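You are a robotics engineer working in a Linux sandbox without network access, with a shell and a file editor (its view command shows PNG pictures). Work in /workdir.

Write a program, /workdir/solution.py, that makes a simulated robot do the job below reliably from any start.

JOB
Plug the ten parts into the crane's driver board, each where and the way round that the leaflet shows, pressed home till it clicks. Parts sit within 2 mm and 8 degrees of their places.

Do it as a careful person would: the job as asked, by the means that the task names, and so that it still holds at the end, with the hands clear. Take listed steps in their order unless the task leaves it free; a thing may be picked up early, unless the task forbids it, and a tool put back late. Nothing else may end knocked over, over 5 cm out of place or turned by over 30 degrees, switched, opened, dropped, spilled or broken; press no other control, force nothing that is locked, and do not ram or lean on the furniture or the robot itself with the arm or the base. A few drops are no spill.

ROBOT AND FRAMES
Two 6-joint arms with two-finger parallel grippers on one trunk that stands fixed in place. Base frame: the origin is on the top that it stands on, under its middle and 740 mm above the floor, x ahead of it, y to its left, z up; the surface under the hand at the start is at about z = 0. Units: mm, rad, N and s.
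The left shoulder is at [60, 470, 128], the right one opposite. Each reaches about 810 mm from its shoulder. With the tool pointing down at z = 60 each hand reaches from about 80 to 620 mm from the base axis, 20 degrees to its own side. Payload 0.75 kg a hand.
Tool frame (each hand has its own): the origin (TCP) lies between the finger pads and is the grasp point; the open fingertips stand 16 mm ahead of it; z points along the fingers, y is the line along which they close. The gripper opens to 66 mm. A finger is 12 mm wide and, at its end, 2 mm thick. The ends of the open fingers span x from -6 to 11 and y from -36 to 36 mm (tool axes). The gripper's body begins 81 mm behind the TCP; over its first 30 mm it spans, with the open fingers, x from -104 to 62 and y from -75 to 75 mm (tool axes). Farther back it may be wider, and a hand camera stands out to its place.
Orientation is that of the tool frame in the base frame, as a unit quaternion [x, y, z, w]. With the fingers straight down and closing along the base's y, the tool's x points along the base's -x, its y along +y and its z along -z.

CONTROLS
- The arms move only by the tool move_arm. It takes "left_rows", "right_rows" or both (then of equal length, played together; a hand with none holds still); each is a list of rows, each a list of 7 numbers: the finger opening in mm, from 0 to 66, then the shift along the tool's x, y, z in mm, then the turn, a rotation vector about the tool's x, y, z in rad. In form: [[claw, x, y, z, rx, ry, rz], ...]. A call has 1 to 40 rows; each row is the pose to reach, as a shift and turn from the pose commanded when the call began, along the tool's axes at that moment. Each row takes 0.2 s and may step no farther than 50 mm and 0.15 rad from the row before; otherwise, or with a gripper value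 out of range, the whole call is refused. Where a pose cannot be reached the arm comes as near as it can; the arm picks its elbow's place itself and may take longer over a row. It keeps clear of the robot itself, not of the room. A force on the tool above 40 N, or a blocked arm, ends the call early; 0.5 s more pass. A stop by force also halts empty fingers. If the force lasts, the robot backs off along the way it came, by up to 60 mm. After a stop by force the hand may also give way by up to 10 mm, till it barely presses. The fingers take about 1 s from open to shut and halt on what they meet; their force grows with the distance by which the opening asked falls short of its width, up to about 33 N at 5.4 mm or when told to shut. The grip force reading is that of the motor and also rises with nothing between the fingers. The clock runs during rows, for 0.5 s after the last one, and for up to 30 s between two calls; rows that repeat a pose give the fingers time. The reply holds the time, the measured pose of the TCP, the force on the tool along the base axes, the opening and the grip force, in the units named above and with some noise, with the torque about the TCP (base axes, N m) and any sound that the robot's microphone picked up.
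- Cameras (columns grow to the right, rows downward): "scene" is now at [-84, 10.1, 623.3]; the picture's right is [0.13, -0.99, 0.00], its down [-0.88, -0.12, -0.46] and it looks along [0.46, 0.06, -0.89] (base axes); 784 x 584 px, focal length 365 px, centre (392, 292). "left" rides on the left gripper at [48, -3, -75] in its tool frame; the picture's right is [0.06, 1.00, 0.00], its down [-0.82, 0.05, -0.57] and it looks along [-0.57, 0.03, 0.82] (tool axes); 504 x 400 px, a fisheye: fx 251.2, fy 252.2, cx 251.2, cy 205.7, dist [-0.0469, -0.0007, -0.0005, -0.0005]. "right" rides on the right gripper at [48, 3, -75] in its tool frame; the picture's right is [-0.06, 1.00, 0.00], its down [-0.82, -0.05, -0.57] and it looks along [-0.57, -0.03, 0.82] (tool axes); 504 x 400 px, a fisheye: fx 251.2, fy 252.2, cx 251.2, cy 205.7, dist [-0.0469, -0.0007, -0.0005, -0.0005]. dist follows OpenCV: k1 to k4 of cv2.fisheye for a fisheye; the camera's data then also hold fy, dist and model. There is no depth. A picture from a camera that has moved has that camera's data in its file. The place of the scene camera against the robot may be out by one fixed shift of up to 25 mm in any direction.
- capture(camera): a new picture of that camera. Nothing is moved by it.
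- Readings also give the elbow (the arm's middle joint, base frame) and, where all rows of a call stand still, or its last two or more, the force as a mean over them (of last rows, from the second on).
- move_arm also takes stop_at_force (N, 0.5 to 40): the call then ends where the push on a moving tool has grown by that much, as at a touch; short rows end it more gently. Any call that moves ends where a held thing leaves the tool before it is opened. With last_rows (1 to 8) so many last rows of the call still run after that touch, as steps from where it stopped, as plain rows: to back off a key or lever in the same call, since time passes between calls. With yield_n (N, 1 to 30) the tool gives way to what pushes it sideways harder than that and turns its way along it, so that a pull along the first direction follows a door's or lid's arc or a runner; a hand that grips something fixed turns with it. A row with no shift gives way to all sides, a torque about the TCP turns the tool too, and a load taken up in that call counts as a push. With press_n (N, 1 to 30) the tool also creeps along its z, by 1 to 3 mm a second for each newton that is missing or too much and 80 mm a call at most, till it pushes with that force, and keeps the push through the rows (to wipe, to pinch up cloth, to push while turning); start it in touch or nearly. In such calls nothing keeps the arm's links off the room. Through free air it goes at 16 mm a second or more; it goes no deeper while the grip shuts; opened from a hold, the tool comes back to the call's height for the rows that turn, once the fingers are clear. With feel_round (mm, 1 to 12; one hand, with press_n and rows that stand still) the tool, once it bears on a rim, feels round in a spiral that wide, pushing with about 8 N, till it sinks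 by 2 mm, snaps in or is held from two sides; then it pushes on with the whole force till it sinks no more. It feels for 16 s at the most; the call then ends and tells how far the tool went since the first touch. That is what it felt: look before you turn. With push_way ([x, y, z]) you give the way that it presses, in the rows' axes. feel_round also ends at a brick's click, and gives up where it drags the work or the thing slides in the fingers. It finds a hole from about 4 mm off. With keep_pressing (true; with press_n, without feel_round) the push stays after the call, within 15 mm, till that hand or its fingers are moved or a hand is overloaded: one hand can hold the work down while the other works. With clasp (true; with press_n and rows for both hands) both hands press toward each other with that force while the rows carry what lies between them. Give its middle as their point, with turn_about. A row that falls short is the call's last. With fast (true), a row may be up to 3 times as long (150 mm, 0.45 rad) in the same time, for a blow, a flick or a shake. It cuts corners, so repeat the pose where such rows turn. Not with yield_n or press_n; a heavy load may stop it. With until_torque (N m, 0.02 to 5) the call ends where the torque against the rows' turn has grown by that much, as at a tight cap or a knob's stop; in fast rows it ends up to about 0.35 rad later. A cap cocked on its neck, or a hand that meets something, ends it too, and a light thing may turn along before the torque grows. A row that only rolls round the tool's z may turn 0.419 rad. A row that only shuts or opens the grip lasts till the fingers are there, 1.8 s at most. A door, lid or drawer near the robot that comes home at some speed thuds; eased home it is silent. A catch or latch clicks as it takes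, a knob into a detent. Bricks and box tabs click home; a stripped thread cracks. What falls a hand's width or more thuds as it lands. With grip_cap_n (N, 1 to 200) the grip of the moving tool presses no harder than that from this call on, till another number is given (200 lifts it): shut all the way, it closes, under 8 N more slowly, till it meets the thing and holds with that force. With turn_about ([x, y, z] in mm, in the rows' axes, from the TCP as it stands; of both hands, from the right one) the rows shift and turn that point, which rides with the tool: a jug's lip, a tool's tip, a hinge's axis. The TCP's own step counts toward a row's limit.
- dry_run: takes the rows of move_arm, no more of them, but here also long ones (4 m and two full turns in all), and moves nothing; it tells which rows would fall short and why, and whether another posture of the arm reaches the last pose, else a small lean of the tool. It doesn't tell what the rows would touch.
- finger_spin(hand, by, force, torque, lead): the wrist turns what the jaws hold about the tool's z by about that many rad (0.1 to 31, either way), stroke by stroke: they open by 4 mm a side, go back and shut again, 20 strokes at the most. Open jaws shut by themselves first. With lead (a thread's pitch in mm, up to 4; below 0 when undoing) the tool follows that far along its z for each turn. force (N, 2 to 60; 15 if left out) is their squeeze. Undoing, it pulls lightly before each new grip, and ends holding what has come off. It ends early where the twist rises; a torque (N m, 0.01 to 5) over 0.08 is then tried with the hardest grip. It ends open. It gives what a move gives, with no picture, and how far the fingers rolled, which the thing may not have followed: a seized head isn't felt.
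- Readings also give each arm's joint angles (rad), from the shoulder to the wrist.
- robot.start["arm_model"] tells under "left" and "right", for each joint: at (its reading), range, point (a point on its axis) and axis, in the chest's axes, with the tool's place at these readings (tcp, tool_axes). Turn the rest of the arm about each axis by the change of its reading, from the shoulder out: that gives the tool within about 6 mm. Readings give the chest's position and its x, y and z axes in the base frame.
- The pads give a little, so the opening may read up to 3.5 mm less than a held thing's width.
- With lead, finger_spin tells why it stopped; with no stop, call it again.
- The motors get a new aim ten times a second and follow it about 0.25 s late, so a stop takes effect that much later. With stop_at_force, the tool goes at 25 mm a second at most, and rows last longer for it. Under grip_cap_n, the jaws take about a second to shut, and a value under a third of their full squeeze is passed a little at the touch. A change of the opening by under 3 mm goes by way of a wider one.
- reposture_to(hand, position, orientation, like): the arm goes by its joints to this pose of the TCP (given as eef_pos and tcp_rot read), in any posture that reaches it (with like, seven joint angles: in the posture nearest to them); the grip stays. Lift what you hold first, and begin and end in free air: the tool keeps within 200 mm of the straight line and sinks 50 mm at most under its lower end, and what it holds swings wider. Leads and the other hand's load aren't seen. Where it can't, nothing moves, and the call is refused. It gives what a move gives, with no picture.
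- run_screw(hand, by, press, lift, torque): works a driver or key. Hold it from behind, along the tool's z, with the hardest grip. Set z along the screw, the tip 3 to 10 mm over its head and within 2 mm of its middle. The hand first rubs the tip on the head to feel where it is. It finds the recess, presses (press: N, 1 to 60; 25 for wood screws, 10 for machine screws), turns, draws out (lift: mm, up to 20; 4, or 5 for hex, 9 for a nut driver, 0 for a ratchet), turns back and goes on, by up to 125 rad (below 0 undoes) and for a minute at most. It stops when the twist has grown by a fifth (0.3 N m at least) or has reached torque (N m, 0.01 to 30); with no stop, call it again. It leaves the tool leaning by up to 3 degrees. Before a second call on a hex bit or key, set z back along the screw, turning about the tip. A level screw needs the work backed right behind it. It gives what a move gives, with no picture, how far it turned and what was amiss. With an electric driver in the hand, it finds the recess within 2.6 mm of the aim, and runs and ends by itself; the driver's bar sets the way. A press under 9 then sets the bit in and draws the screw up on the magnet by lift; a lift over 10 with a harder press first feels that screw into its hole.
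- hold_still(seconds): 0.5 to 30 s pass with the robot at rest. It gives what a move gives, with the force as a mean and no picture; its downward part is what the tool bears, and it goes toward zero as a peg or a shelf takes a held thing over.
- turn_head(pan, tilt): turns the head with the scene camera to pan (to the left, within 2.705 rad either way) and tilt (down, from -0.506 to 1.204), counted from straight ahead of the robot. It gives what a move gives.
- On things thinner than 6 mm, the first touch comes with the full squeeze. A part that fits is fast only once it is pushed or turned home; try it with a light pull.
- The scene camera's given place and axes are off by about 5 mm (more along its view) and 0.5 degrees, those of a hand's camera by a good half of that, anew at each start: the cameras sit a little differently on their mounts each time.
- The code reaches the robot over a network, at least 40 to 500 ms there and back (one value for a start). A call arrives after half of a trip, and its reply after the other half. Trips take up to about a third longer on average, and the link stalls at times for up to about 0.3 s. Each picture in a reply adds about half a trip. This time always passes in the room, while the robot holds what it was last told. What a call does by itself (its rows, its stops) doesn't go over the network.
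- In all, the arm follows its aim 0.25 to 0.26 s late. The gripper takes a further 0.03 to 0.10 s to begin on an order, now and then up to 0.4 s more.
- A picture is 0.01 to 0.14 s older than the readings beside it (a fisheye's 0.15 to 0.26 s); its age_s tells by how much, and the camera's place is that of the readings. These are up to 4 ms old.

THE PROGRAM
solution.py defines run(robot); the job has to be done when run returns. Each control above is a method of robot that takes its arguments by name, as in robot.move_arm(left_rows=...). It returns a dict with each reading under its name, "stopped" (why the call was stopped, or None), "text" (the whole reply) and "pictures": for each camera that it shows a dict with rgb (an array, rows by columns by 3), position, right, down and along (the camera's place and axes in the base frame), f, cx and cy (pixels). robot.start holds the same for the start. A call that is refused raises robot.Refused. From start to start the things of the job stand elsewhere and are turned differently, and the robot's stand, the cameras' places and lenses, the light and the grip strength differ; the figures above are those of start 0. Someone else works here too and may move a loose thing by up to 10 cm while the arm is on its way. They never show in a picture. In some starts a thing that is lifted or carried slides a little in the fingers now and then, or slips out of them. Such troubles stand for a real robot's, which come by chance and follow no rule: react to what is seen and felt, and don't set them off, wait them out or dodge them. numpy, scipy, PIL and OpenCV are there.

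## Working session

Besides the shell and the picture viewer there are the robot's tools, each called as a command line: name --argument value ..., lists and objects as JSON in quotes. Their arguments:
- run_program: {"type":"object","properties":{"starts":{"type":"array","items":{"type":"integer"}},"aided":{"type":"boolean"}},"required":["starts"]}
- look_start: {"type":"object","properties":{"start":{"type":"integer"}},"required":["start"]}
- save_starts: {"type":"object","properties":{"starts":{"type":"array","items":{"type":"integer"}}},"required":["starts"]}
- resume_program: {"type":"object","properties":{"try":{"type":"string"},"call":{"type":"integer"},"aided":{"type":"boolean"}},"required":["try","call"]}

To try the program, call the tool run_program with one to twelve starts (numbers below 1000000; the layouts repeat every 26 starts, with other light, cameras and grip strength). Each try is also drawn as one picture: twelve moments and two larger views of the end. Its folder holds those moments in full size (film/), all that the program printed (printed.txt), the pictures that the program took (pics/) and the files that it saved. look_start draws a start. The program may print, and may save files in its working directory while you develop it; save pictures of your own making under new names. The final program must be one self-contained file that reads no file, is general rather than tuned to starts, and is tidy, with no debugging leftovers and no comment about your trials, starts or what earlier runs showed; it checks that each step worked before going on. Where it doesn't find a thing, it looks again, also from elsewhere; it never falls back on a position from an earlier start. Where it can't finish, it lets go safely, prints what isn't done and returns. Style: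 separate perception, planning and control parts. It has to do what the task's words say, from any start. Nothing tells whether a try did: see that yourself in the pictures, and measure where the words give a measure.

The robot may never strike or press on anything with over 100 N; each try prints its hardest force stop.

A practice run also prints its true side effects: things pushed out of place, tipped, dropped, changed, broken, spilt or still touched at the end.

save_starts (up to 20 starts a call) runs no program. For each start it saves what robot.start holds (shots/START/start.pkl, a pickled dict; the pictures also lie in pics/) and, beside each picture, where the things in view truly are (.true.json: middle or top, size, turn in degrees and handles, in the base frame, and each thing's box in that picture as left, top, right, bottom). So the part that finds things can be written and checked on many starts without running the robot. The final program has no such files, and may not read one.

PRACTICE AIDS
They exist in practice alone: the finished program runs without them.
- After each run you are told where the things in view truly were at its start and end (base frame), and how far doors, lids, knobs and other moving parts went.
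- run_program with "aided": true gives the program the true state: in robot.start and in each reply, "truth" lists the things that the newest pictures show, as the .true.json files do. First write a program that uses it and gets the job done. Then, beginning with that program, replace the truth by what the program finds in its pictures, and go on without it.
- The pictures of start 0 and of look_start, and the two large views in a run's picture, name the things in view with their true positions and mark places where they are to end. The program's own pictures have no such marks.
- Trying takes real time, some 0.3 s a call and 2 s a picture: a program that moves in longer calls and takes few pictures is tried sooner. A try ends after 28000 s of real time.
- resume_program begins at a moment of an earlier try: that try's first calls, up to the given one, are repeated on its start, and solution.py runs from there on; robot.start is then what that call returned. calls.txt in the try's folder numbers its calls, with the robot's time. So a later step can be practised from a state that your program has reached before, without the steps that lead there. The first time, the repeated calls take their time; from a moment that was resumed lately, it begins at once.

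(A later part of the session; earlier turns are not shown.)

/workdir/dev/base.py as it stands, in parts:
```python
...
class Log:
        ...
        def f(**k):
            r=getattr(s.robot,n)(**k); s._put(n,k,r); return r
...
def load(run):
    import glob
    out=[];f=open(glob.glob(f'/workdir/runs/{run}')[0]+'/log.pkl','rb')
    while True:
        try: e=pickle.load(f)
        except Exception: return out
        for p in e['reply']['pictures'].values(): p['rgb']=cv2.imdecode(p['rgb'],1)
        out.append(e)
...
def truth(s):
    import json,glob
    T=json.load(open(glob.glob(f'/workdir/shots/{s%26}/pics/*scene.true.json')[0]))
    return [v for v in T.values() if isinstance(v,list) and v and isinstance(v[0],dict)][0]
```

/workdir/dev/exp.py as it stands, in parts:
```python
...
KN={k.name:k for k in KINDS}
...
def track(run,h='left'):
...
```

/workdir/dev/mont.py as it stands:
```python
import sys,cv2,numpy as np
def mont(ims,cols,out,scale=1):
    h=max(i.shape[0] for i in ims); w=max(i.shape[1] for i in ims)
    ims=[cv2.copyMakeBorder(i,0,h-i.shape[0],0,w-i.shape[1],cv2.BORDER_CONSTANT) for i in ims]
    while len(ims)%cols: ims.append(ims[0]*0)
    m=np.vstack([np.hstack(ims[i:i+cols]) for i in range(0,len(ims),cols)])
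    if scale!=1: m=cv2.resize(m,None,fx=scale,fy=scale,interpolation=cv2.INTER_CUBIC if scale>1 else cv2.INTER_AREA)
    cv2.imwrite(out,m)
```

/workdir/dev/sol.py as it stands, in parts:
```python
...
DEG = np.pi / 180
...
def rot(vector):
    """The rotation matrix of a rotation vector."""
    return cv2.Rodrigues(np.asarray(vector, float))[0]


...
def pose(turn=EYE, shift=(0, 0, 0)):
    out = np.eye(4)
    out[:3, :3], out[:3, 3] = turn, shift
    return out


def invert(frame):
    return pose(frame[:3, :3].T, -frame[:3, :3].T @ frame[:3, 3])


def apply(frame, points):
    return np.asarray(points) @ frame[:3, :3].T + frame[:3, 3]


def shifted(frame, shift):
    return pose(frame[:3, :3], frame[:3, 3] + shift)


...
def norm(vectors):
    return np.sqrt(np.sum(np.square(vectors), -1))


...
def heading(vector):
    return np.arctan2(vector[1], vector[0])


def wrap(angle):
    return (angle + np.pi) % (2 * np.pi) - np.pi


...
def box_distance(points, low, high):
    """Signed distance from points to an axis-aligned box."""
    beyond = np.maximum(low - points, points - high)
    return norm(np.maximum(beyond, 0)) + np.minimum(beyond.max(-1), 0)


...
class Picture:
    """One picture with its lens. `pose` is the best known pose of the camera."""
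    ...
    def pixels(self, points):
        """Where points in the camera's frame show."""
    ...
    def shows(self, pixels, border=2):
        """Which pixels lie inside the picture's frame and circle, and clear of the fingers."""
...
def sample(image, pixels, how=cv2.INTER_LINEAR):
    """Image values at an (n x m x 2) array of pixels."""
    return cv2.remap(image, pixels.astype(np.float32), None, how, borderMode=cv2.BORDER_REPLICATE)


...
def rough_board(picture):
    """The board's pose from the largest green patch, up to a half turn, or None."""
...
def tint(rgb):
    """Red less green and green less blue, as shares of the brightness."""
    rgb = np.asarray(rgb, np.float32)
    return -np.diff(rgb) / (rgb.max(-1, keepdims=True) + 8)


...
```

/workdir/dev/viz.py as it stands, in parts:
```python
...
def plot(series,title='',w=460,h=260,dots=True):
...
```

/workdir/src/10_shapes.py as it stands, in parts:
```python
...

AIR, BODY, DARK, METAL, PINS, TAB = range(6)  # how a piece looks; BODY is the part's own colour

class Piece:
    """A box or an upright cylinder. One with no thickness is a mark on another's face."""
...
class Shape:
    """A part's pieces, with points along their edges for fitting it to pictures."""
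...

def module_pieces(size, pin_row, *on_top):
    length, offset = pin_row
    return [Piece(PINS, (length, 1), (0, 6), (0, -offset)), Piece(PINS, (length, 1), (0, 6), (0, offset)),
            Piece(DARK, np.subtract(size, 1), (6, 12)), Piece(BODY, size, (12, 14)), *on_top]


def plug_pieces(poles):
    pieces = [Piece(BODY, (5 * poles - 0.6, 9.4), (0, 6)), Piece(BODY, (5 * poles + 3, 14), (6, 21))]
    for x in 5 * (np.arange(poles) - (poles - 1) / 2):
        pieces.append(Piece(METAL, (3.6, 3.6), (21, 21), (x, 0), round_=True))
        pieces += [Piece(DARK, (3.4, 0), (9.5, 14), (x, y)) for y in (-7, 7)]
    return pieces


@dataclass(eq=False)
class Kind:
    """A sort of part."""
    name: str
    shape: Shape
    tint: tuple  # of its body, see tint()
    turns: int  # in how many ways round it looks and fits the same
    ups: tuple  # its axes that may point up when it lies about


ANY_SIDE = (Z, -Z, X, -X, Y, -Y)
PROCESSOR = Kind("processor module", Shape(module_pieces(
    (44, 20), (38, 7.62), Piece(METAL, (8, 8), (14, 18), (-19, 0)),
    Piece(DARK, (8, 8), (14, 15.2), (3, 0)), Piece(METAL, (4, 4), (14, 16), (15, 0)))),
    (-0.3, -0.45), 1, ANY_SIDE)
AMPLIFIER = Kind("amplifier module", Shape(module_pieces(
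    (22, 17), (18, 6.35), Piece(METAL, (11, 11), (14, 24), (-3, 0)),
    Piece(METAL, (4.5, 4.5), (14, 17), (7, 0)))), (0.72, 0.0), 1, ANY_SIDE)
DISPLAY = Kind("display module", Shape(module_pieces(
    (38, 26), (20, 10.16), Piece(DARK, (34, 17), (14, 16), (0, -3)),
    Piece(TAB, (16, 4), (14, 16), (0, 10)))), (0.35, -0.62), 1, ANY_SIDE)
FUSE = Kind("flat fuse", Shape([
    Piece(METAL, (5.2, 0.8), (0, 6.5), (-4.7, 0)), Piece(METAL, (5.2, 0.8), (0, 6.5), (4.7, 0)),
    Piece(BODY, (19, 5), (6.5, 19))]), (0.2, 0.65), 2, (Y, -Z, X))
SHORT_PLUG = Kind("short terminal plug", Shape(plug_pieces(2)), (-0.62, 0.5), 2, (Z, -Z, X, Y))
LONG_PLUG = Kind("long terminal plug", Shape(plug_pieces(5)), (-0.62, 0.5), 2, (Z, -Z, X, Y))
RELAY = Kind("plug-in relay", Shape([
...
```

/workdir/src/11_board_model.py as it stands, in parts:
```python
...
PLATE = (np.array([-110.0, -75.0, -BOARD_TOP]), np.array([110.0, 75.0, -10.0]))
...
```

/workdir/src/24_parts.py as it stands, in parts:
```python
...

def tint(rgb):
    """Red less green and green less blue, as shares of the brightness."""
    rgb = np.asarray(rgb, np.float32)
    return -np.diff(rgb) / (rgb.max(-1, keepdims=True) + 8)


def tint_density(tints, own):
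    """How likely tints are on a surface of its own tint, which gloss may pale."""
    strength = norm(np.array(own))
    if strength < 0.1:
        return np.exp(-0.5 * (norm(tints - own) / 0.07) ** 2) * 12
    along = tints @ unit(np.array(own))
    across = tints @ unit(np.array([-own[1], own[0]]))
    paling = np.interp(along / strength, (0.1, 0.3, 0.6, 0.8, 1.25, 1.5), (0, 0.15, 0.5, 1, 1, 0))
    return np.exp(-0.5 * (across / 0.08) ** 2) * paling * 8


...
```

View /tmp/a.png

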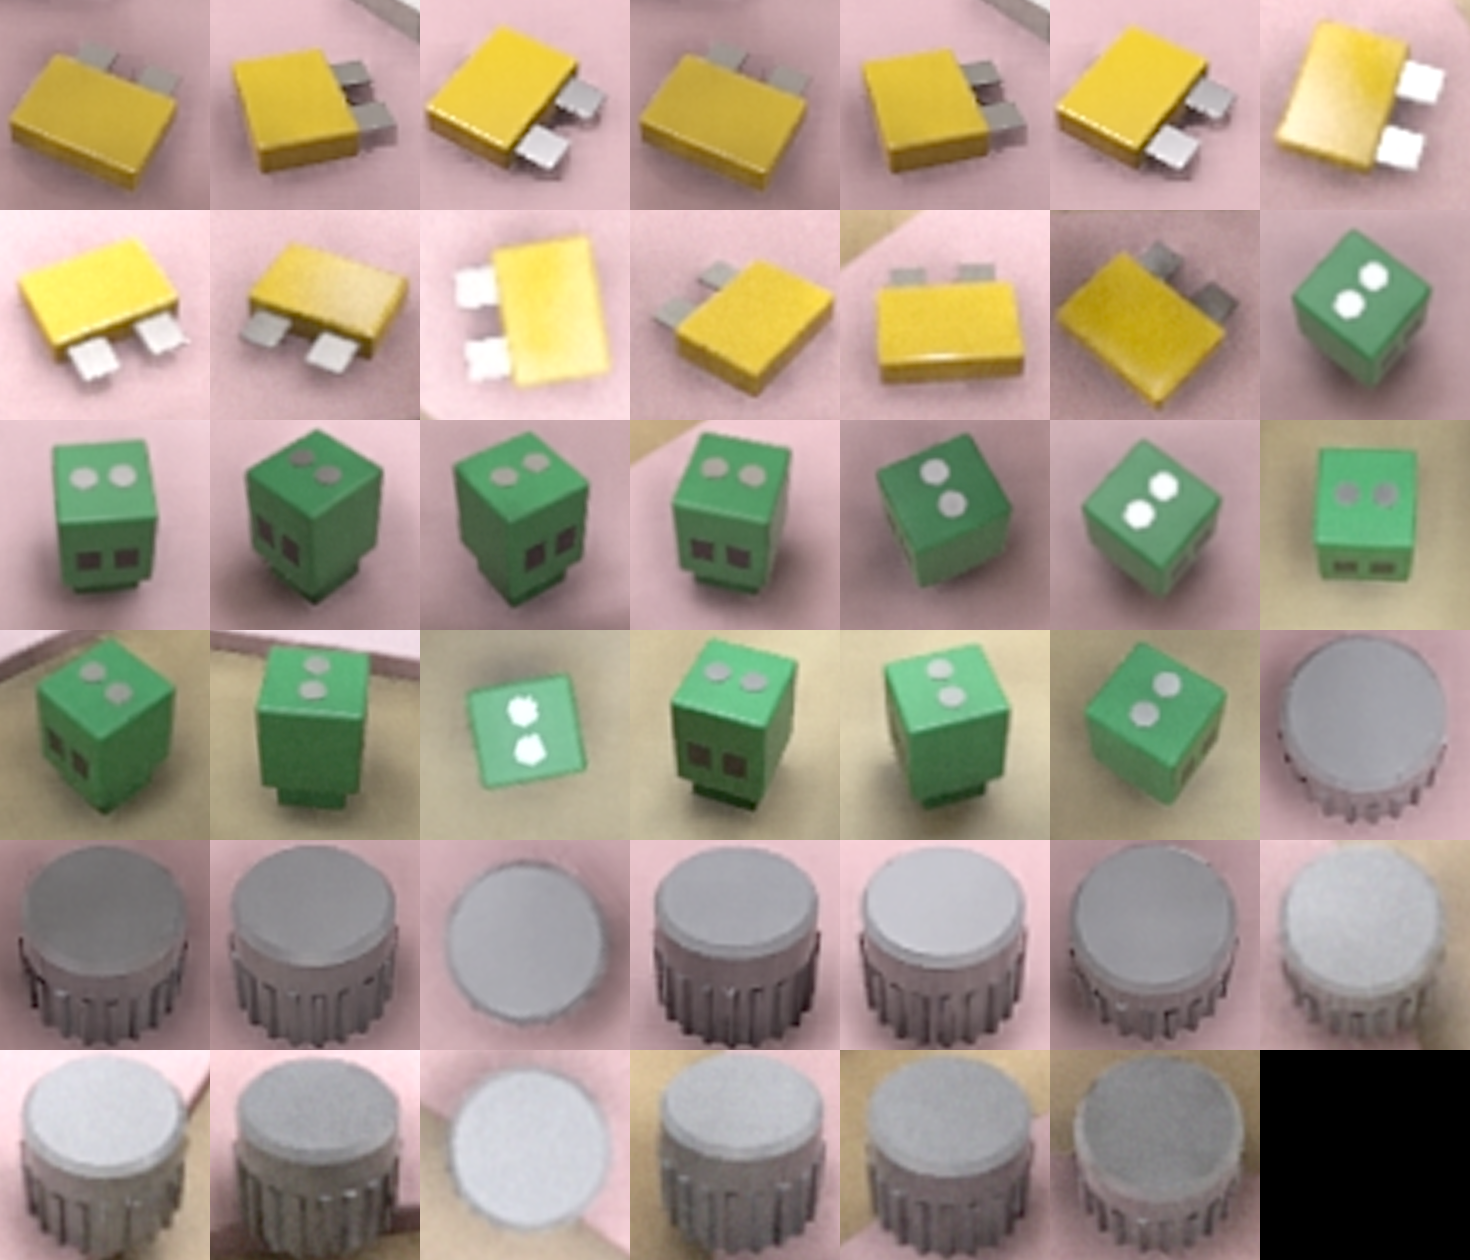

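```bash
cd /workdir && python3 - <<'E'
s=open('src/10_shapes.py').read()
i=s.index('def module_pieces')
s=s[:i]+'''def module_pieces(size, pin_row, *on_top):
    length, offset = pin_row
    return [Piece(PINS, (length, 1), (0, 6.2), (0, -offset)), Piece(PINS, (length, 1), (0, 6.2), (0, offset)),
            Piece(DARK, np.subtract(size, 1), (6.2, 11.8)), Piece(BODY, size, (11.8, 14)), *on_top]


def plug_pieces(poles):
    pieces = [Piece(BODY, (5.08 * poles - 0.2, 9.7), (0, 5.8)), Piece(BODY, (5.08 * poles + 2.7, 13.7), (5.8, 20.7))]
    for x in 5.08 * (np.arange(poles) - (poles - 1) / 2):
        pieces.append(Piece(METAL, (3.5, 3.5), (21.3, 21.3), (x, 0), round_=True))
        pieces += [Piece(DARK, (3.4, 0), (9.8, 14.2), (x, y)) for y in (-7, 7)]
    return pieces


@dataclass(eq=False)
class Kind:
    """A sort of part."""
    name: str
    shape: Shape
    tint: tuple  # of its body, see tint()
    turns: int  # in how many ways round it looks and fits the same
    ups: tuple  # its axes that may point up when it lies about
    girth: tuple  # its widths along x and y where it is gripped
    holds: tuple  # the heights at which the fingers may end, the best first


ANY_SIDE = (Z, -Z, X, -X, Y, -Y)
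PROCESSOR = Kind("processor module", Shape(module_pieces(
    (44, 20), (38, 7.62), Piece(METAL, (7.5, 7.6), (14, 18.2), (-18.7, 0)),
    Piece(DARK, (9, 9), (14, 15.2), (2.5, 0)), Piece(METAL, (4.1, 4.1), (14, 15.7), (15, 0)))),
    (-0.3, -0.45), 1, ANY_SIDE, (44, 20), (8, 10))
AMPLIFIER = Kind("amplifier module", Shape(module_pieces(
    (22, 17), (18, 6.35), Piece(METAL, (12, 12.1), (14, 23.3), (-3, 0)),
    Piece(METAL, (4.8, 5.6), (14, 17.5), (7.5, 0)))),
    (0.72, 0.0), 1, ANY_SIDE, (22, 17), (8, 10, 12))
DISPLAY = Kind("display module", Shape(module_pieces(
    (38, 26), (20, 10.16), Piece(DARK, (33.8, 15.8), (14, 16.5), (0, -3)),
    Piece(TAB, (16.1, 5), (14, 16.5), (0, 9.5)))),
    (0.35, -0.62), 1, ANY_SIDE, (38, 26), (8, 10))
FUSE = Kind("flat fuse", Shape([
    Piece(METAL, (5.1, 0.7), (0, 5.9), (-4.9, 0)), Piece(METAL, (5.1, 0.7), (0, 5.9), (4.9, 0)),
    Piece(BODY, (18.6, 4.7), (5.9, 18.9))]),
    (0.2, 0.65), 2, (Y, -Z, X), (19, 5), (13.5,))
SHORT_PLUG = Kind("short terminal plug", Shape(plug_pieces(2)),
                  (-0.62, 0.5), 2, (Z, -Z, X, Y), (13.2, 14), (11, 14))
LONG_PLUG = Kind("long terminal plug", Shape(plug_pieces(5)),
                 (-0.62, 0.5), 2, (Z, -Z, X, Y), (28.4, 14), (11, 14))
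RELAY = Kind("plug-in relay", Shape([
    Piece(PINS, (1, 20), (0, 6), (-4, 0)), Piece(PINS, (1, 20), (0, 6), (4, 0)),
    Piece(BODY, (13.7, 27.6), (6, 27.9))]),
    (0.5, 0.33), 2, (Z, -Z, X, Y), (14, 28), (14, 19))
KNOB = Kind("speed knob", Shape([
    Piece(RIBS, (18.6, 18.6), (0, 10), round_=True), Piece(BODY, (17.7, 17.7), (10, 15.8), round_=True),
    Piece(DARK, (6.6, 6.6), (0, 0), round_=True)]),
    (0.02, -0.02), 12, (Z, -Z, X), (19, 19), (6, 9))
KINDS = (PROCESSOR, AMPLIFIER, DISPLAY, FUSE, SHORT_PLUG, LONG_PLUG, RELAY, KNOB)
'''
s=s.replace("AIR, BODY, DARK, METAL, PINS, TAB = range(6)  # how a piece looks; BODY is the part's own colour","AIR, BODY, RIBS, DARK, METAL, PINS, TAB = range(7)  # how a piece looks; BODY is the part's own colour")
open('src/10_shapes.py','w').write(s)
E
cat > /tmp/t.py <<'E'
from exp import *
from viz import *
ims=[];crops={k.name:[] for k in KINDS};md=[]
for s in range(26):
    st=pickle.load(open(f'shots/{s}/start.pkl','rb')); p=Picture(st['pictures']['scene']); T=base.truth(s)
    C=np.array([t['centre'] for t in T if t['name'] in KN]); d=norm(C[:,None]-C[None])+np.eye(len(C))*999; md.append(d.min().round())
    for t in T:
        if t['name'] in KN:
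            u=p.pixels(apply(invert(p.pose),t['centre'])); crops[t['name']].append(cv2.resize(cv2.getRectSubPix(p.rgb,(36,36),tuple(u))[...,::-1],None,fx=1.6,fy=1.6,interpolation=cv2.INTER_CUBIC))
print(md)
for k,v in crops.items(): ims+=v+[v[0]*0]*(-len(v)%26)
mont(ims,26,'/tmp/a.png')
E
./py /tmp/t.py | sed 's/np.float64//g'
```

```text
[(62.0), (50.0), (50.0), (76.0), (50.0), (78.0), (61.0), (57.0), (60.0), (75.0), (57.0), (51.0), (51.0), (63.0), (61.0), (67.0), (33.0), (64.0), (42.0), (56.0), (28.0), (69.0), (42.0), (47.0), (83.0), (55.0)]
```

View /tmp/a.png

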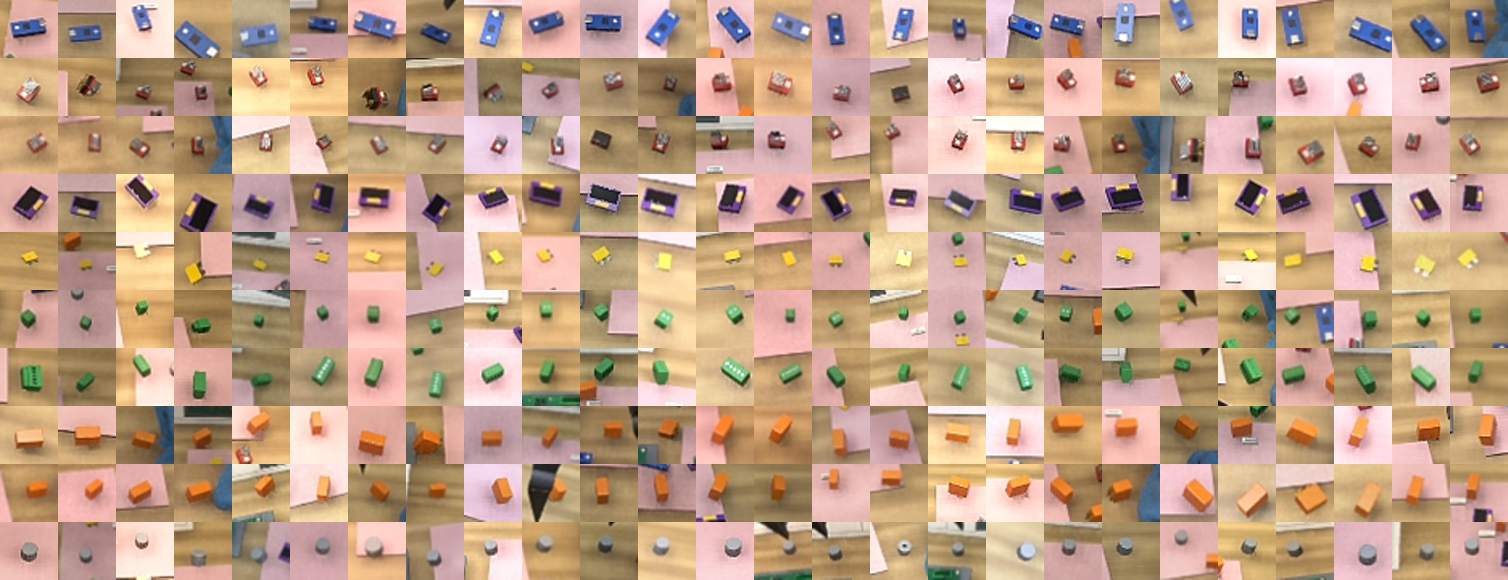

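```bash
cd /workdir && cat > /tmp/t.py <<'E'
from exp import *
from viz import *
ims=[]
D=[track(r) for r in ('009_start12','009_start14','008_start1','007_start1')]
for j in range(6):
    S=[]
    for d in D:
        x=np.array([((b['aim']-a['q'])[j]*1e3,(b['q']-a['q'])[j]*1e3) for a,b in zip(d,d[1:]) if len(b['rows'])==1 and b['F'][2]<9 and a['F'][2]<9 and np.abs(b['aim']-a['aim']).max()>1e-4])
        x=x[abs(x[:,0])<[15,50,25,25,25,25][j]]; S.append((x[:,0],x[:,1]))
    ims.append(plot(S,f'J{j+1}',h=360,dots='only'))
mont(ims,3,'/tmp/a.png')
E
./py /tmp/t.py
```

```text
(no output)
```

View /tmp/a.png

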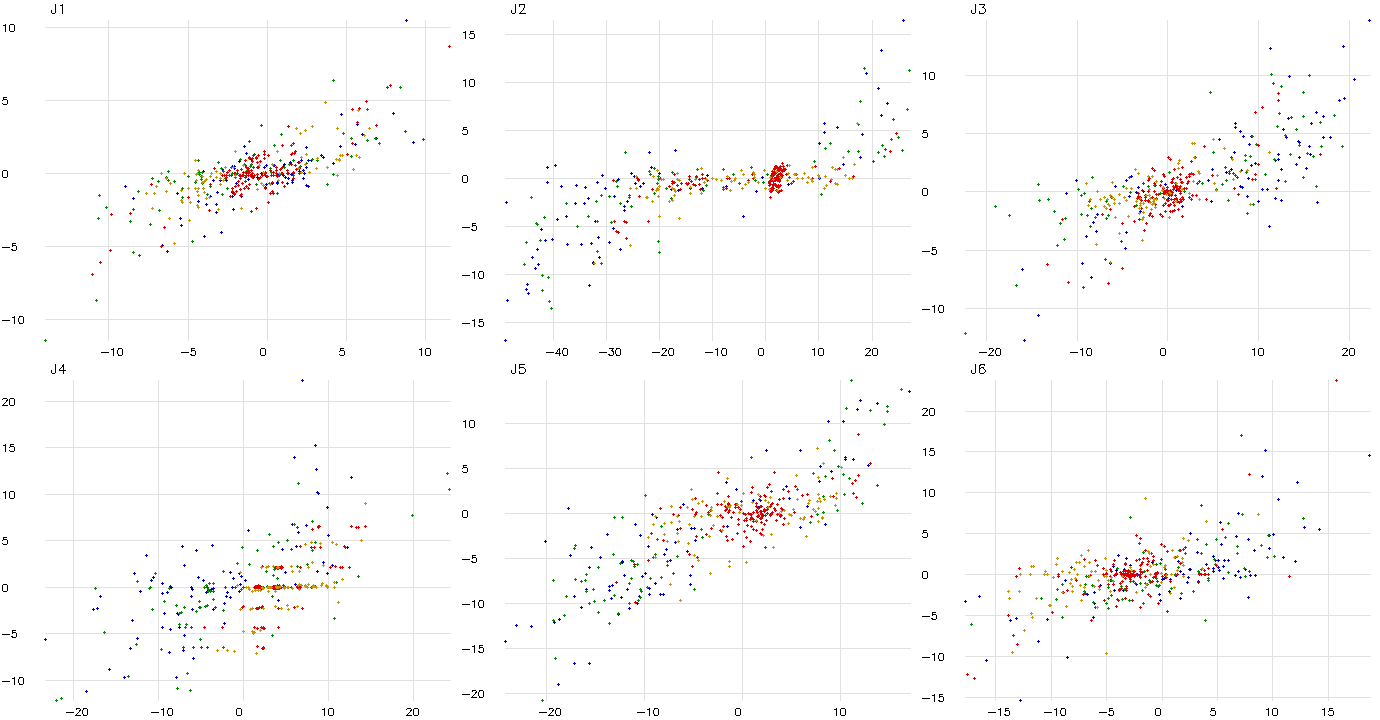

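save_starts --starts '[26,27,28,29,30,31,32,33,34,35,36,37,38,39,40,41,42,43,44,45]'

```text
shots/26: start.pkl, pics/000_scene.true.json, pics/000_right.true.json, pics/000_left.true.json
shots/27: start.pkl, pics/000_scene.true.json, pics/000_right.true.json, pics/000_left.true.json
shots/28: start.pkl, pics/000_scene.true.json, pics/000_right.true.json, pics/000_left.true.json
shots/29: start.pkl, pics/000_scene.true.json, pics/000_right.true.json, pics/000_left.true.json
shots/30: start.pkl, pics/000_scene.true.json, pics/000_right.true.json, pics/000_left.true.json
shots/31: start.pkl, pics/000_scene.true.json, pics/000_right.true.json, pics/000_left.true.json
shots/32: start.pkl, pics/000_scene.true.json, pics/000_right.true.json, pics/000_left.true.json
shots/33: start.pkl, pics/000_scene.true.json, pics/000_right.true.json, pics/000_left.true.json
shots/34: start.pkl, pics/000_scene.true.json, pics/000_right.true.json, pics/000_left.true.json
shots/35: start.pkl, pics/000_scene.true.json, pics/000_right.true.json, pics/000_left.true.json
shots/36: start.pkl, pics/000_scene.true.json, pics/000_right.true.json, pics/000_left.true.json
shots/37: start.pkl, pics/000_scene.true.json, pics/000_right.true.json, pics/000_left.true.json
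shots/38: start.pkl, pics/000_scene.true.json, pics/000_right.true.json, pics/000_left.true.json
shots/39: start.pkl, pics/000_scene.true.json, pics/000_right.true.json, pics/000_left.true.json
shots/40: start.pkl, pics/000_scene.true.json, pics/000_right.true.json, pics/000_left.true.json
shots/41: start.pkl, pics/000_scene.true.json, pics/000_right.true.json, pics/000_left.true.json
shots/42: start.pkl, pics/000_scene.true.json, pics/000_right.true.json, pics/000_left.true.json
shots/43: start.pkl, pics/000_scene.true.json, pics/000_right.true.json, pics/000_left.true.json
shots/44: start.pkl, pics/000_scene.true.json, pics/000_right.true.json, pics/000_left.true.json
shots/45: start.pkl, pics/000_scene.true.json, pics/000_right.true.json, pics/000_left.true.json
```

```bash
cd /workdir && cat > /tmp/t.py <<'E'
from exp import *
from viz import *
rows=[];ims={}
xs,ys=np.arange(780,-60,-2.),np.arange(600,-560,-2.); G=np.stack(np.broadcast_arrays(xs[:,None],ys[None],8),-1)
for s in range(46):
    st=pickle.load(open(f'shots/{s}/start.pkl','rb')); p=Picture(st['pictures']['scene']); T=base.truth(s)
    im=sample(p.rgb,p.pixels(apply(invert(p.pose),G))); ims[s]=im[...,::-1]
    m=[t for t in T if 'antis' in t['name']][0]['centre']; l=[t for t in T if 'leafl' in t['name']][0]['centre']; b=[t for t in T if 'socketed' in t['name']][0]['centre']
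    med=lambda c,r,q=50:np.percentile(im[norm(G[...,:2]-c[:2])<r],q,axis=0)
    rows.append(np.r_[s,med([150,-50],80),med(m,90),med(np.add(l,[30,0,0]),100,75),rough_board(p)[:2,3]-b[:2]])
rows=np.array(rows); o=np.argsort(rows[:,5])
for r in rows[[*o[:2],*o[-6:]]]: print(r.round().astype(int),tint(r[1:10].reshape(3,3)).ravel())
t=tint(rows[:,1:10].reshape(-1,3,3)).reshape(-1,6); print(t.min(0),t.max(0)); print(rows[:,10:].mean(0),rows[:,10:].std(0),abs(rows[:,10:]).max(0))
mont([ims[i] for i in (o[0],o[-1],o[-2],16,17,3)],3,'/tmp/a.png',.85)
print([(t['centre'][:2],t['yaw'],t['size']) for s in range(4) for t in base.truth(s) if 'leafl' in t['name']])
E
./py /tmp/t.py
```

```text
[  1 168 142 107 185 147 144 170 162 149  -7  -1] [0.15 0.2  0.2  0.01 0.04 0.07]
[ 32 202 164 114 212 159 150 111 105  92   7 -10] [0.18 0.24 0.24 0.04 0.05 0.11]
[ 15 241 212 159 254 224 221 248 243 229   7  -5] [0.12 0.21 0.11 0.01 0.02 0.05]
[ 41 251 213 150 255 226 212 253 242 219  10  16] [0.15 0.24 0.11 0.05 0.04 0.09]
[  8 254 229 177 254 230 234 252 251 249   2   6] [ 0.1   0.2   0.09 -0.02  0.    0.01]
[ 11 254 225 176 255 231 237 128 126 126   0  13] [ 0.11  0.19  0.09 -0.02  0.01 -0.  ]
[ 21 255 237 174 255 233 223 255 255 252   5  -3] [ 0.07  0.24  0.08  0.04 -0.    0.01]
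[  2 254 224 164 255 233 221 253 253 243  17   7] [ 0.11  0.23  0.08  0.05 -0.    0.04]
[ 0.07  0.15  0.08 -0.09 -0.03 -0.  ] [0.27 0.24 0.32 0.06 0.19 0.13]
[2.98 2.12] [9.86 7.94] [24.58 16.88]
[([601.0, 189.0], -89.0, [420.0, 193.0, 265.0]), ([572.0, 136.0], -91.0, [420.0, 193.0, 265.0]), ([605.0, 100.0], -94.0, [420.0, 193.0, 265.0]), ([622.0, 88.0], -87.0, [420.0, 193.0, 265.0])]
```

View /tmp/a.png

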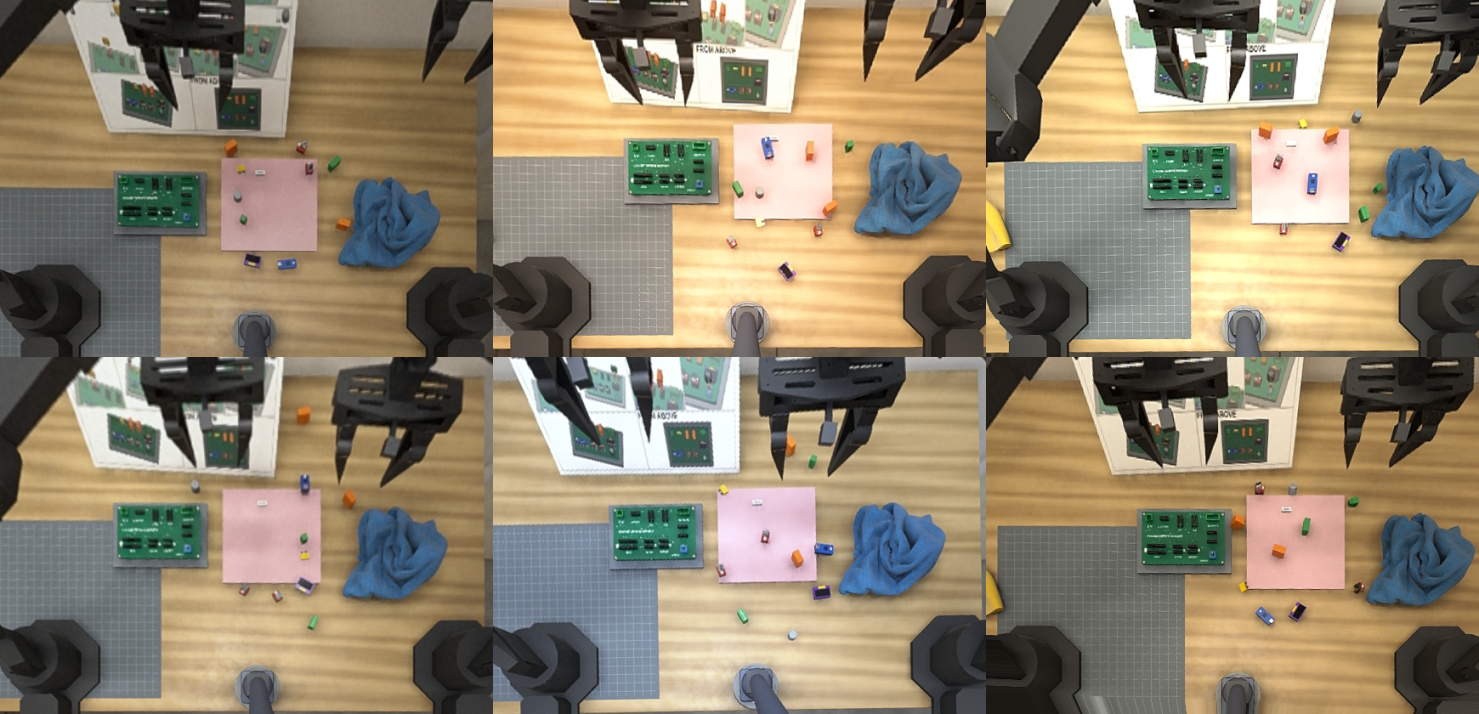

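```bash
cd /workdir
cat > src/21_table.py <<'E'


# ---- The table as a whole --------------------------------------------------------------

def tint(rgb):
    """Red less green and green less blue, as shares of the brightness."""
    rgb = np.asarray(rgb, np.float32)
    return -np.diff(rgb) / (rgb.max(-1, keepdims=True) + 8)


def ramp(values, zero, one):
    return np.clip((values - zero) / (one - zero), 0, 1)


def disc(diameter):
    return cv2.getStructuringElement(cv2.MORPH_ELLIPSE, (int(diameter) | 1,) * 2)


def opened(mask, diameter):
    return cv2.morphologyEx(mask.astype(np.uint8), cv2.MORPH_OPEN, disc(diameter)) > 0


def grown(mask, diameter):
    return cv2.dilate(mask.astype(np.uint8), disc(diameter)) > 0


def largest_patch(mask):
    count, labels, stats, _ = cv2.connectedComponentsWithStats(mask.astype(np.uint8))
    return labels == 1 + np.argmax(stats[1:, cv2.CC_STAT_AREA]) if count > 1 else mask


class TableView:
    """A picture flattened onto the table: what is wood, what is mat, and what lies on them."""

    CELL = 2.0
    HUES = {  # per kind: the middle and half width of its hue in degrees, least saturation, area
        PROCESSOR: (220, 22, 0.2, 650), AMPLIFIER: (2, 16, 0.3, 130), DISPLAY: (278, 32, 0.17, 280),
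        FUSE: (53, 13, 0.15, 200), SHORT_PLUG: (120, 42, 0.18, 280), LONG_PLUG: (120, 42, 0.18, 560),
        RELAY: (24, 13, 0.45, 520)}

    def __init__(self, picture, low=(-30, -560), high=(730, 560), height=8.0):
        xs, ys = (np.arange(a, b, self.CELL) for a, b in zip(low, high))
        self.picture = picture
        self.places = np.stack(np.broadcast_arrays(xs[:, None], ys[None], height), -1)
        pixels = picture.pixels(apply(invert(picture.pose), self.places))
        self.seen = picture.shows(pixels)
        self.rgb = sample(cv2.GaussianBlur(picture.rgb, (0, 0), 0.6), pixels)
        self.hue, self.saturation, value = cv2.split(cv2.cvtColor(self.rgb.astype(np.float32), cv2.COLOR_RGB2HSV))
        self.tints = tint(self.rgb)
        red, yellow = np.moveaxis(self.tints, 2, 0)
        wooden = self.seen & (np.abs(self.hue - 36) < 16) & (np.abs(self.saturation - 0.38) < 0.2)
        self.light = value / (np.median(value[wooden]) if wooden.mean() > 0.05 else np.percentile(value, 75))
        self.pink = (self.seen & (red - yellow > 0.015) & (red > 0.05) & (np.abs(yellow + 0.02) < 0.11)
                     & (self.saturation < 0.38) & (self.light > 0.55))
        self.wood = wooden & (self.light > 0.55) & ~self.pink
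        self.bulky = opened(~self.wood & ~self.pink, 50 / self.CELL)
        around = cv2.medianBlur(self.rgb, 35)
        self.odd = np.maximum(ramp(norm(self.tints - tint(around)), 0.05, 0.12),
                              ramp(value / (around.max(2) + 1.0), 0.8, 0.6))
        self.odd *= self.seen & ~self.pink & ~grown(self.bulky, 5)

    def covered_by(self, block, margin=0.0):
        frame, low, high = block
        return box_distance(apply(invert(frame), self.places)[..., :2], low[:2], high[:2]) < margin

    def changed_since(self, earlier):
        """How much each cell has changed since an earlier picture of the same camera."""
        pixels = self.picture.pixels(apply(invert(self.picture.pose), self.places))
        before = sample(cv2.GaussianBlur(earlier.rgb, (0, 0), 0.6), pixels).astype(np.float32)
        before *= np.median((self.rgb[self.wood] + 1.0) / (before[self.wood] + 1), axis=0)
        return ramp(norm(self.rgb - before), 18, 40) * self.seen

    def _area(self, share, spread):
        """The square mm of a map's cells round each cell."""
        return cv2.GaussianBlur(share.astype(np.float32), (0, 0), spread / self.CELL) * 2 * np.pi * spread ** 2

    def _coloured(self, kind):
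        hue, half, least, _ = self.HUES[kind]
        return (ramp(np.abs((self.hue - hue + 180) % 360 - 180), half + 3, half - 3)
                * ramp(self.saturation, least, least + 0.12))

    def likeness(self, kind, odd):
        """For each cell how much it looks like the middle of such a part, from 0 to about 1."""
        dark = ramp(self.light, 0.6, 0.45) * ramp(self.saturation, 0.6, 0.45)
        if kind is KNOB:
            grey = ramp(self.saturation, 0.24, 0.14) * ramp(self.light, 0.3, 0.42) * ramp(self.light, 1.25, 1.0)
            others = np.max([dark / 2] + [self._coloured(other) for other in (PROCESSOR, AMPLIFIER, DISPLAY)], 0)
            return (self._area(odd * grey, 8) / 150 - self._area(odd * grey, 20) / 1500
                    - self._area(odd * others, 12) / 250)
        own, full = self._coloured(kind) * odd, self.HUES[kind][3]
        amount = self._area(own, 25) / full
        likeness = np.tanh(2.5 * self._area(own, 0.45 * np.sqrt(full) + 3) / full)
        if kind in (SHORT_PLUG, LONG_PLUG):
            peak = cv2.dilate(amount, disc(15))
            likeness *= 1 - 0.5 * np.minimum(np.abs(np.log(peak + 0.01)), 1)
        if kind is AMPLIFIER:  # from below it is dark
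            rival = self._area(odd * (self._coloured(DISPLAY) + self._coloured(PROCESSOR) + self._coloured(LONG_PLUG)), 16)
            likeness = np.maximum(likeness, 0.55 * np.tanh(self._area(odd * dark, 9) / 130) - rival / 200)
            likeness -= self._area(odd * self._coloured(RELAY) * (self.hue > 18), 12) / 700
        if kind is FUSE:  # the display has a yellow tab
            likeness -= self._area(odd * self._coloured(DISPLAY), 16) / 150
        return likeness

    def sightings(self, kind, odd, least=0.15):
        """Places where such a part may lie, with their likeness, the likeliest first."""
        likeness = self.likeness(kind, odd)
        peaks = (likeness >= cv2.dilate(likeness, disc(24 / self.CELL))) & (likeness > least)
        return sorted(zip(self.places[peaks], likeness[peaks]), key=lambda sighting: -sighting[1])

    def _box_round(self, mask, height, inset=0.0):
        centre, size, angle = cv2.minAreaRect(self.places[mask][:, :2].astype(np.float32))
        half = np.maximum(np.divide(size, 2) - inset, 2)
        return pose(rot(Z * angle * DEG), (*centre, 0)), np.r_[-half, 0], np.r_[half, height]

    def small_things(self, odd):
        """Boxes round the small things that stand out."""
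        count, labels = cv2.connectedComponents(opened(odd > 0.6, 6 / self.CELL).astype(np.uint8))
        patches = (labels == label for label in range(1, count))
        return [self._box_round(patch, 26, 2) for patch in patches if patch.sum() * self.CELL ** 2 > 110]

    def heap(self):
        """Boxes for the blue cloth, which is highest in its middle."""
        cloth = opened(largest_patch((np.abs(self.hue - 208) < 14) & (self.saturation > 0.3)), 24 / self.CELL)
        if cloth.sum() * self.CELL ** 2 < 5000:
            return cloth & False, []
        inside = cv2.distanceTransform(cloth.astype(np.uint8), cv2.DIST_L2, 3) * self.CELL
        some = np.s_[::12, ::12]
        return cloth, [(pose(shift=(*place[:2], 0)), np.array([-12, -12, 0]), np.array([12, 12, min(1.6 * depth, 90)]))
                       for place, depth in zip(self.places[some].reshape(-1, 3), inside[some].ravel()) if depth > 12]

    def mat(self):
        """The pose of the pink mat's top, or None."""
        patch = largest_patch(opened(self.pink, 12 / self.CELL))
        if patch.sum() * self.CELL ** 2 < 2 * MAT_HALF.prod():
            return None
        frame, _, half = self._box_round(patch, 0)
        return frame @ pose(rot(Z * 90 * DEG * (half[1] > half[0])), Z * MAT_TOP)

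    def leaflet(self):
        """The leaflet as a slab that leans back from its foot, and the cells that it hides."""
        white = (self.saturation < 0.22) & (self.light > 0.75) & ~self.pink & self.seen
        patch = largest_patch(opened(white, 8 / self.CELL) & (self.places[..., 0] > 380)
                              & (self.places[..., 0] < 660) & grown(self.bulky, 5))
        columns = np.flatnonzero(patch.any(0))
        foot = self.places[patch.argmax(0)[columns], columns, :2]
        if len(foot) < 100:
            return patch & False, []
        votes = []
        for yaw in np.arange(-15, 15.1, 0.5) * DEG:
            ahead, aside = (foot @ rot(Z * yaw)[:2, :2]).T
            on_line = np.abs(ahead - np.median(ahead)) < 3
            votes.append((on_line.sum(), yaw, np.median(ahead), aside[on_line].min(initial=0), aside[on_line].max(initial=0)))
        _, yaw, ahead, right, left = max(votes)
        frame = pose(rot(Z * yaw)) @ pose(shift=(ahead + 4, 0, 0))
        ahead, aside, _ = np.moveaxis(apply(invert(frame), self.places), 2, 0)
        spread = 1 + np.maximum(ahead, 0) / 900
        hidden = (ahead > -8) & (aside > right * spread - 8) & (aside < left * spread + 8)
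        return hidden, [(frame @ pose(rot(Y * LEAFLET_LEAN)), np.array([0, right, 0]), np.array([40, left, 330]))]
E
cat >> src/11_board_model.py <<'E'


# ---- Other things on the table ---------------------------------------------------------

MAT_HALF, MAT_TOP = np.array([115.0, 110.0]), 6.0
LEAFLET_LEAN = 33 * DEG
E
python3 - <<'E'
s=open('/workdir/src/24_parts.py').read()
i=s.index('def tint(rgb)');j=s.index('def tint_density')
open('/workdir/src/24_parts.py','w').write(s[:i]+s[j:])
E
cat > dev/survey_test.py <<'E'
from exp import *
from viz import *
import glob
ims=[];SC={k:([],[]) for k in KINDS};M=[];LF=[];t0=time.time();N=len(glob.glob('shots/*'))
for s in range(N):
    st=pickle.load(open(f'shots/{s}/start.pkl','rb')); p=Picture(st['pictures']['scene']); T=base.truth(s)
    m,l,b=([t for t in T if n in t['name']][0] for n in ('antis','leafl','socketed'))
    p.pose=shifted(p.pose,[*(b['centre'][:2]-rough_board(p)[:2,3]),0]); v=TableView(p); hid,lb=v.leaflet(); cloth,hb=v.heap(); mat=v.mat()
    M.append([*(mat[:2,3]-m['centre'][:2]),wrap(2*(heading(mat[:,0])-m['yaw']*DEG))/2/DEG] if mat is not None else [99]*3)
    if lb: f=lb[0][0]; c=apply(f,[0,(lb[0][1][1]+lb[0][2][1])/2,0]); LF.append([*(c[:2]-l['centre'][:2]),heading(f[:,0])/DEG-90-l['yaw'],lb[0][2][1]-lb[0][1][1]])
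    else: LF.append([0]*4)
    odd=v.odd*~hid*~grown(cloth,5)*~v.covered_by((rough_board(p),*PLATE),4)*(norm(v.places[...,:2])>62); bad=[]
    im=v.rgb[...,::-1].copy(); im[hid|v.bulky]//=2; im[odd>.6]=(255,0,255)
    for k in KINDS:
        C=np.array([t['centre'] for t in T if t['name']==k.name]).reshape(-1,3); S=v.sightings(k,odd); hit=[len(C) and norm(C-x)[:].min()<25 for x,_ in S]
        if sum(hit[:len(C)])<len(C): bad.append((k.name[:7],[(round(float(sc),2),'T' if h else tuple(x[:2].astype(int).tolist())) for (x,sc),h in zip(S[:4],hit)]))
        for (x,sc),h in zip(S,hit): SC[k][0 if h else 1].append(sc)
    if bad: print(s,str(bad).replace(' ',''))
    ims.append(im[::-1,::-1])
print((time.time()-t0)/N)
for k,(a,b) in SC.items(): print(k.name,len(a),np.percentile(a,[0,10,50]),len(b),np.percentile(b+[0],[50,90,100]))
M=np.array(M);LF=np.array(LF);print('mat',M.mean(0),M.std(0),abs(M).max(0),abs(M).argmax(0)); print('leaf',np.median(LF,0),LF.min(0),LF.max(0),LF.argmin(0),LF.argmax(0))
mont([ims[int(i)] for i in sys.argv[1:]],3,'/tmp/a.png',.85)
E
./py dev/survey_test.py 1 2 21 16 17 3
```

```text
1 [('speedk',[(0.73,(456,-532)),(0.71,'T'),(0.49,(702,502)),(0.46,(686,-470))])]
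2 [('amplifi',[(0.92,(128,-96)),(0.9,'T'),(0.89,(382,-150)),(0.89,'T')]),('flatfu',[(0.98,(594,-4)),(0.91,(122,160)),(0.89,'T'),(0.88,(414,-242))]),('longte',[(0.86,(538,-22)),(0.79,'T'),(0.78,(606,202)),(0.77,(602,-28))]),('plug-in',[(0.98,'T'),(0.98,(630,-290)),(0.96,'T'),(0.94,(486,-42))]),('speedk',[(1.23,(646,38)),(1.05,(530,172)),(0.86,(686,-62)),(0.77,(554,238))])]
3 [('speedk',[(0.94,(710,-80)),(0.83,(700,-24)),(0.68,(654,166)),(0.66,'T')])]
5 [('shortt',[(0.85,(134,-46)),(0.79,'T')]),('speedk',[(1.2,(576,-270)),(0.89,'T'),(0.82,(500,-546)),(0.55,(570,-166))])]
6 [('shortt',[(0.82,(320,-32)),(0.82,(632,68)),(0.68,(586,222)),(0.68,(626,212))]),('longte',[(0.89,(626,-4)),(0.77,(576,4)),(0.74,'T'),(0.74,(608,224))]),('speedk',[(1.24,(712,-36)),(0.91,(-8,232)),(0.76,(728,94)),(0.54,(692,42))])]
7 [('amplifi',[(0.97,'T'),(0.75,(398,-132)),(0.55,(598,-130)),(0.54,(556,-256))]),('speedk',[(1.25,(592,-230)),(1.01,(504,-546)),(1.01,'T'),(0.38,(584,-128))])]
9 [('flatfu',[(1.0,(212,558)),(0.97,'T'),(0.78,(460,94)),(0.77,(602,-84))]),('speedk',[(1.07,(630,40)),(1.01,'T'),(0.48,(536,-108)),(0.43,(628,-42))])]
10 [('speedk',[(1.7,(646,-198)),(1.35,(496,-560)),(1.06,'T'),(0.92,(288,-560))])]
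12 [('speedk',[(1.75,(626,-152)),(1.38,(504,-546)),(1.12,(706,-544)),(0.89,'T')])]
13 [('amplifi',[(0.89,'T'),(0.88,(408,-102)),(0.82,'T'),(0.52,(642,-276))]),('shortt',[(0.79,(220,10)),(0.63,(556,14)),(0.63,'T'),(0.61,(622,2))]),('longte',[(0.91,(610,6)),(0.8,'T'),(0.75,(570,14)),(0.3,(316,-30))]),('speedk',[(1.2,(692,-28)),(0.67,'T'),(0.61,(692,26)),(0.36,(636,36))])]
14 [('speedk',[(1.06,(614,132)),(0.92,'T'),(0.86,(506,-546)),(0.61,(538,-32))])]
15 [('speedk',[(1.74,(610,-222)),(1.13,'T'),(1.13,(606,-124)),(0.72,(458,-558))])]
16 [('display',[(0.56,(470,-116)),(0.36,'T')])]
17 [('speedk',[(0.77,(594,-64)),(0.69,(618,-174)),(0.68,'T'),(0.61,(594,-170))])]
18 [('amplifi',[(0.87,'T'),(0.59,(256,-54)),(0.52,(636,-238)),(0.52,(588,-366))]),('speedk',[(1.17,(486,-558)),(0.98,'T'),(0.27,(386,-418)),(0.22,(-30,232))])]
19 [('flatfu',[(1.0,(212,558)),(0.99,'T'),(0.7,(272,110)),(0.57,(640,-364))])]
20 [('flatfu',[(0.91,(498,-90)),(0.81,(480,-170)),(0.8,(512,-174)),(0.51,(612,86))]),('speedk',[(1.36,(590,-204)),(1.32,(494,-560)),(0.97,(700,-560)),(0.66,'T')])]
22 [('speedk',[(1.63,(588,-238)),(0.86,'T'),(0.72,(586,-140)),(0.61,(536,26))])]
25 [('plug-in',[(0.98,(468,-42)),(0.96,'T'),(0.66,(584,-256)),(0.29,(204,-370))])]
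27 [('amplifi',[(1.0,'T'),(0.99,(178,2)),(0.88,'T'),(0.44,(728,-362))]),('flatfu',[(0.81,(394,-186)),(0.8,'T'),(0.79,(420,-202)),(0.78,(514,28))]),('shortt',[(0.73,(406,-194)),(0.72,(506,14)),(0.67,'T'),(0.5,(530,274))]),('speedk',[(0.61,(498,214)),(0.4,(686,390)),(0.3,(526,298)),(0.29,(338,-414))])]
28 [('speedk',[(1.26,(680,-68)),(0.87,(542,176)),(0.85,(684,-16)),(0.7,(660,68))])]
29 [('speedk',[(0.7,(614,206)),(0.63,'T'),(0.34,(658,-364)),(0.25,(-16,130))])]
31 [('shortt',[(0.89,(142,-40)),(0.67,'T')]),('speedk',[(1.13,(490,-532)),(0.93,(584,-278)),(0.61,'T'),(0.37,(412,56))])]
32 [('shortt',[(0.78,(318,-28)),(0.78,'T'),(0.56,(554,8)),(0.5,(622,-6))]),('longte',[(0.83,(562,6)),(0.81,(622,-6)),(0.8,'T'),(0.34,(318,46))]),('speedk',[(1.16,(614,-242)),(0.7,(706,-46)),(0.65,'T'),(0.46,(604,-140))])]
33 [('amplifi',[(1.0,'T'),(0.7,(396,-140)),(0.5,(654,-256)),(0.5,(288,-560))]),('speedk',[(1.33,(616,252)),(0.79,'T'),(0.24,(-22,228)),(0.19,(398,-422))])]
36 [('speedk',[(1.58,(646,-238)),(0.93,'T'),(0.91,(496,-560)),(0.74,(628,-130))])]
38 [('shortt',[(0.84,(178,22)),(0.75,'T')]),('speedk',[(1.66,(620,-246)),(0.8,(616,-146)),(0.68,'T'),(0.61,(552,42))])]
40 [('amplifi',[(0.97,(458,-144)),(0.96,(264,74)),(0.92,'T'),(0.89,'T')]),('flatfu',[(0.84,(546,-34)),(0.83,(728,328)),(0.8,(712,286)),(0.8,(680,-72))]),('shortt',[(0.76,(410,-148)),(0.55,'T'),(0.52,(568,232)),(0.5,(606,-36))]),('plug-in',[(1.0,'T'),(0.95,(300,-220)),(0.94,(640,-430)),(0.94,(594,-516))]),('speedk',[(0.72,(692,-66)),(0.53,(674,318)),(0.22,(390,-410))])]
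41 [('amplifi',[(0.92,'T'),(0.68,(358,50)),(0.63,'T'),(0.63,'T')]),('speedk',[(1.34,(690,-224)),(1.23,(684,-120)),(0.98,'T'),(0.62,(680,30))])]
42 [('display',[(0.41,(468,-114)),(0.3,'T')]),('speedk',[(1.14,(718,18)),(1.03,'T'),(0.53,(502,-544)),(0.31,(394,-410))])]
43 [('speedk',[(0.98,(604,-188)),(0.82,'T'),(0.64,(300,-542)),(0.61,(498,-538))])]
44 [('amplifi',[(0.9,'T'),(0.54,(674,-178)),(0.54,(622,-314)),(0.53,(728,518))]),('speedk',[(1.06,(688,-184)),(1.06,'T'),(0.88,(484,-534)),(0.75,(700,-314))])]
45 [('plug-in',[(0.99,'T'),(0.98,(330,-264)),(0.48,(482,-136)),(0.18,(474,-24))])]
0.3760726762854535
processor module 46 [0.66 0.89 0.96] 1 [0.1  0.18 0.2 ]
amplifier module 93 [0.45 0.74 0.92] 442 [0.45 0.6  0.99]
display module 54 [0.3  0.54 0.94] 25 [0.34 0.46 0.56]
flat fuse 45 [0.34 0.96 1.  ] 773 [0.45 0.81 1.  ]
short terminal plug 46 [0.55 0.69 0.87] 100 [0.64 0.79 0.89]
long terminal plug 46 [0.62 0.74 0.88] 88 [0.62 0.81 0.92]
plug-in relay 89 [0.36 0.94 0.99] 535 [0.39 0.77 0.98]
speed knob 42 [0.36 0.65 0.96] 306 [0.35 1.05 1.75]
mat [-4.94  7.47 -3.91] [25.17 62.58 18.36] [173. 427.  90.] [40 40 29]
leaf [-88.41   0.     0.   257.01] [-103.56 -124.12  -14.      0.  ] [  0.    58.63   2.5  450.45] [44 18 27  2] [ 2 30 41 43]
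```

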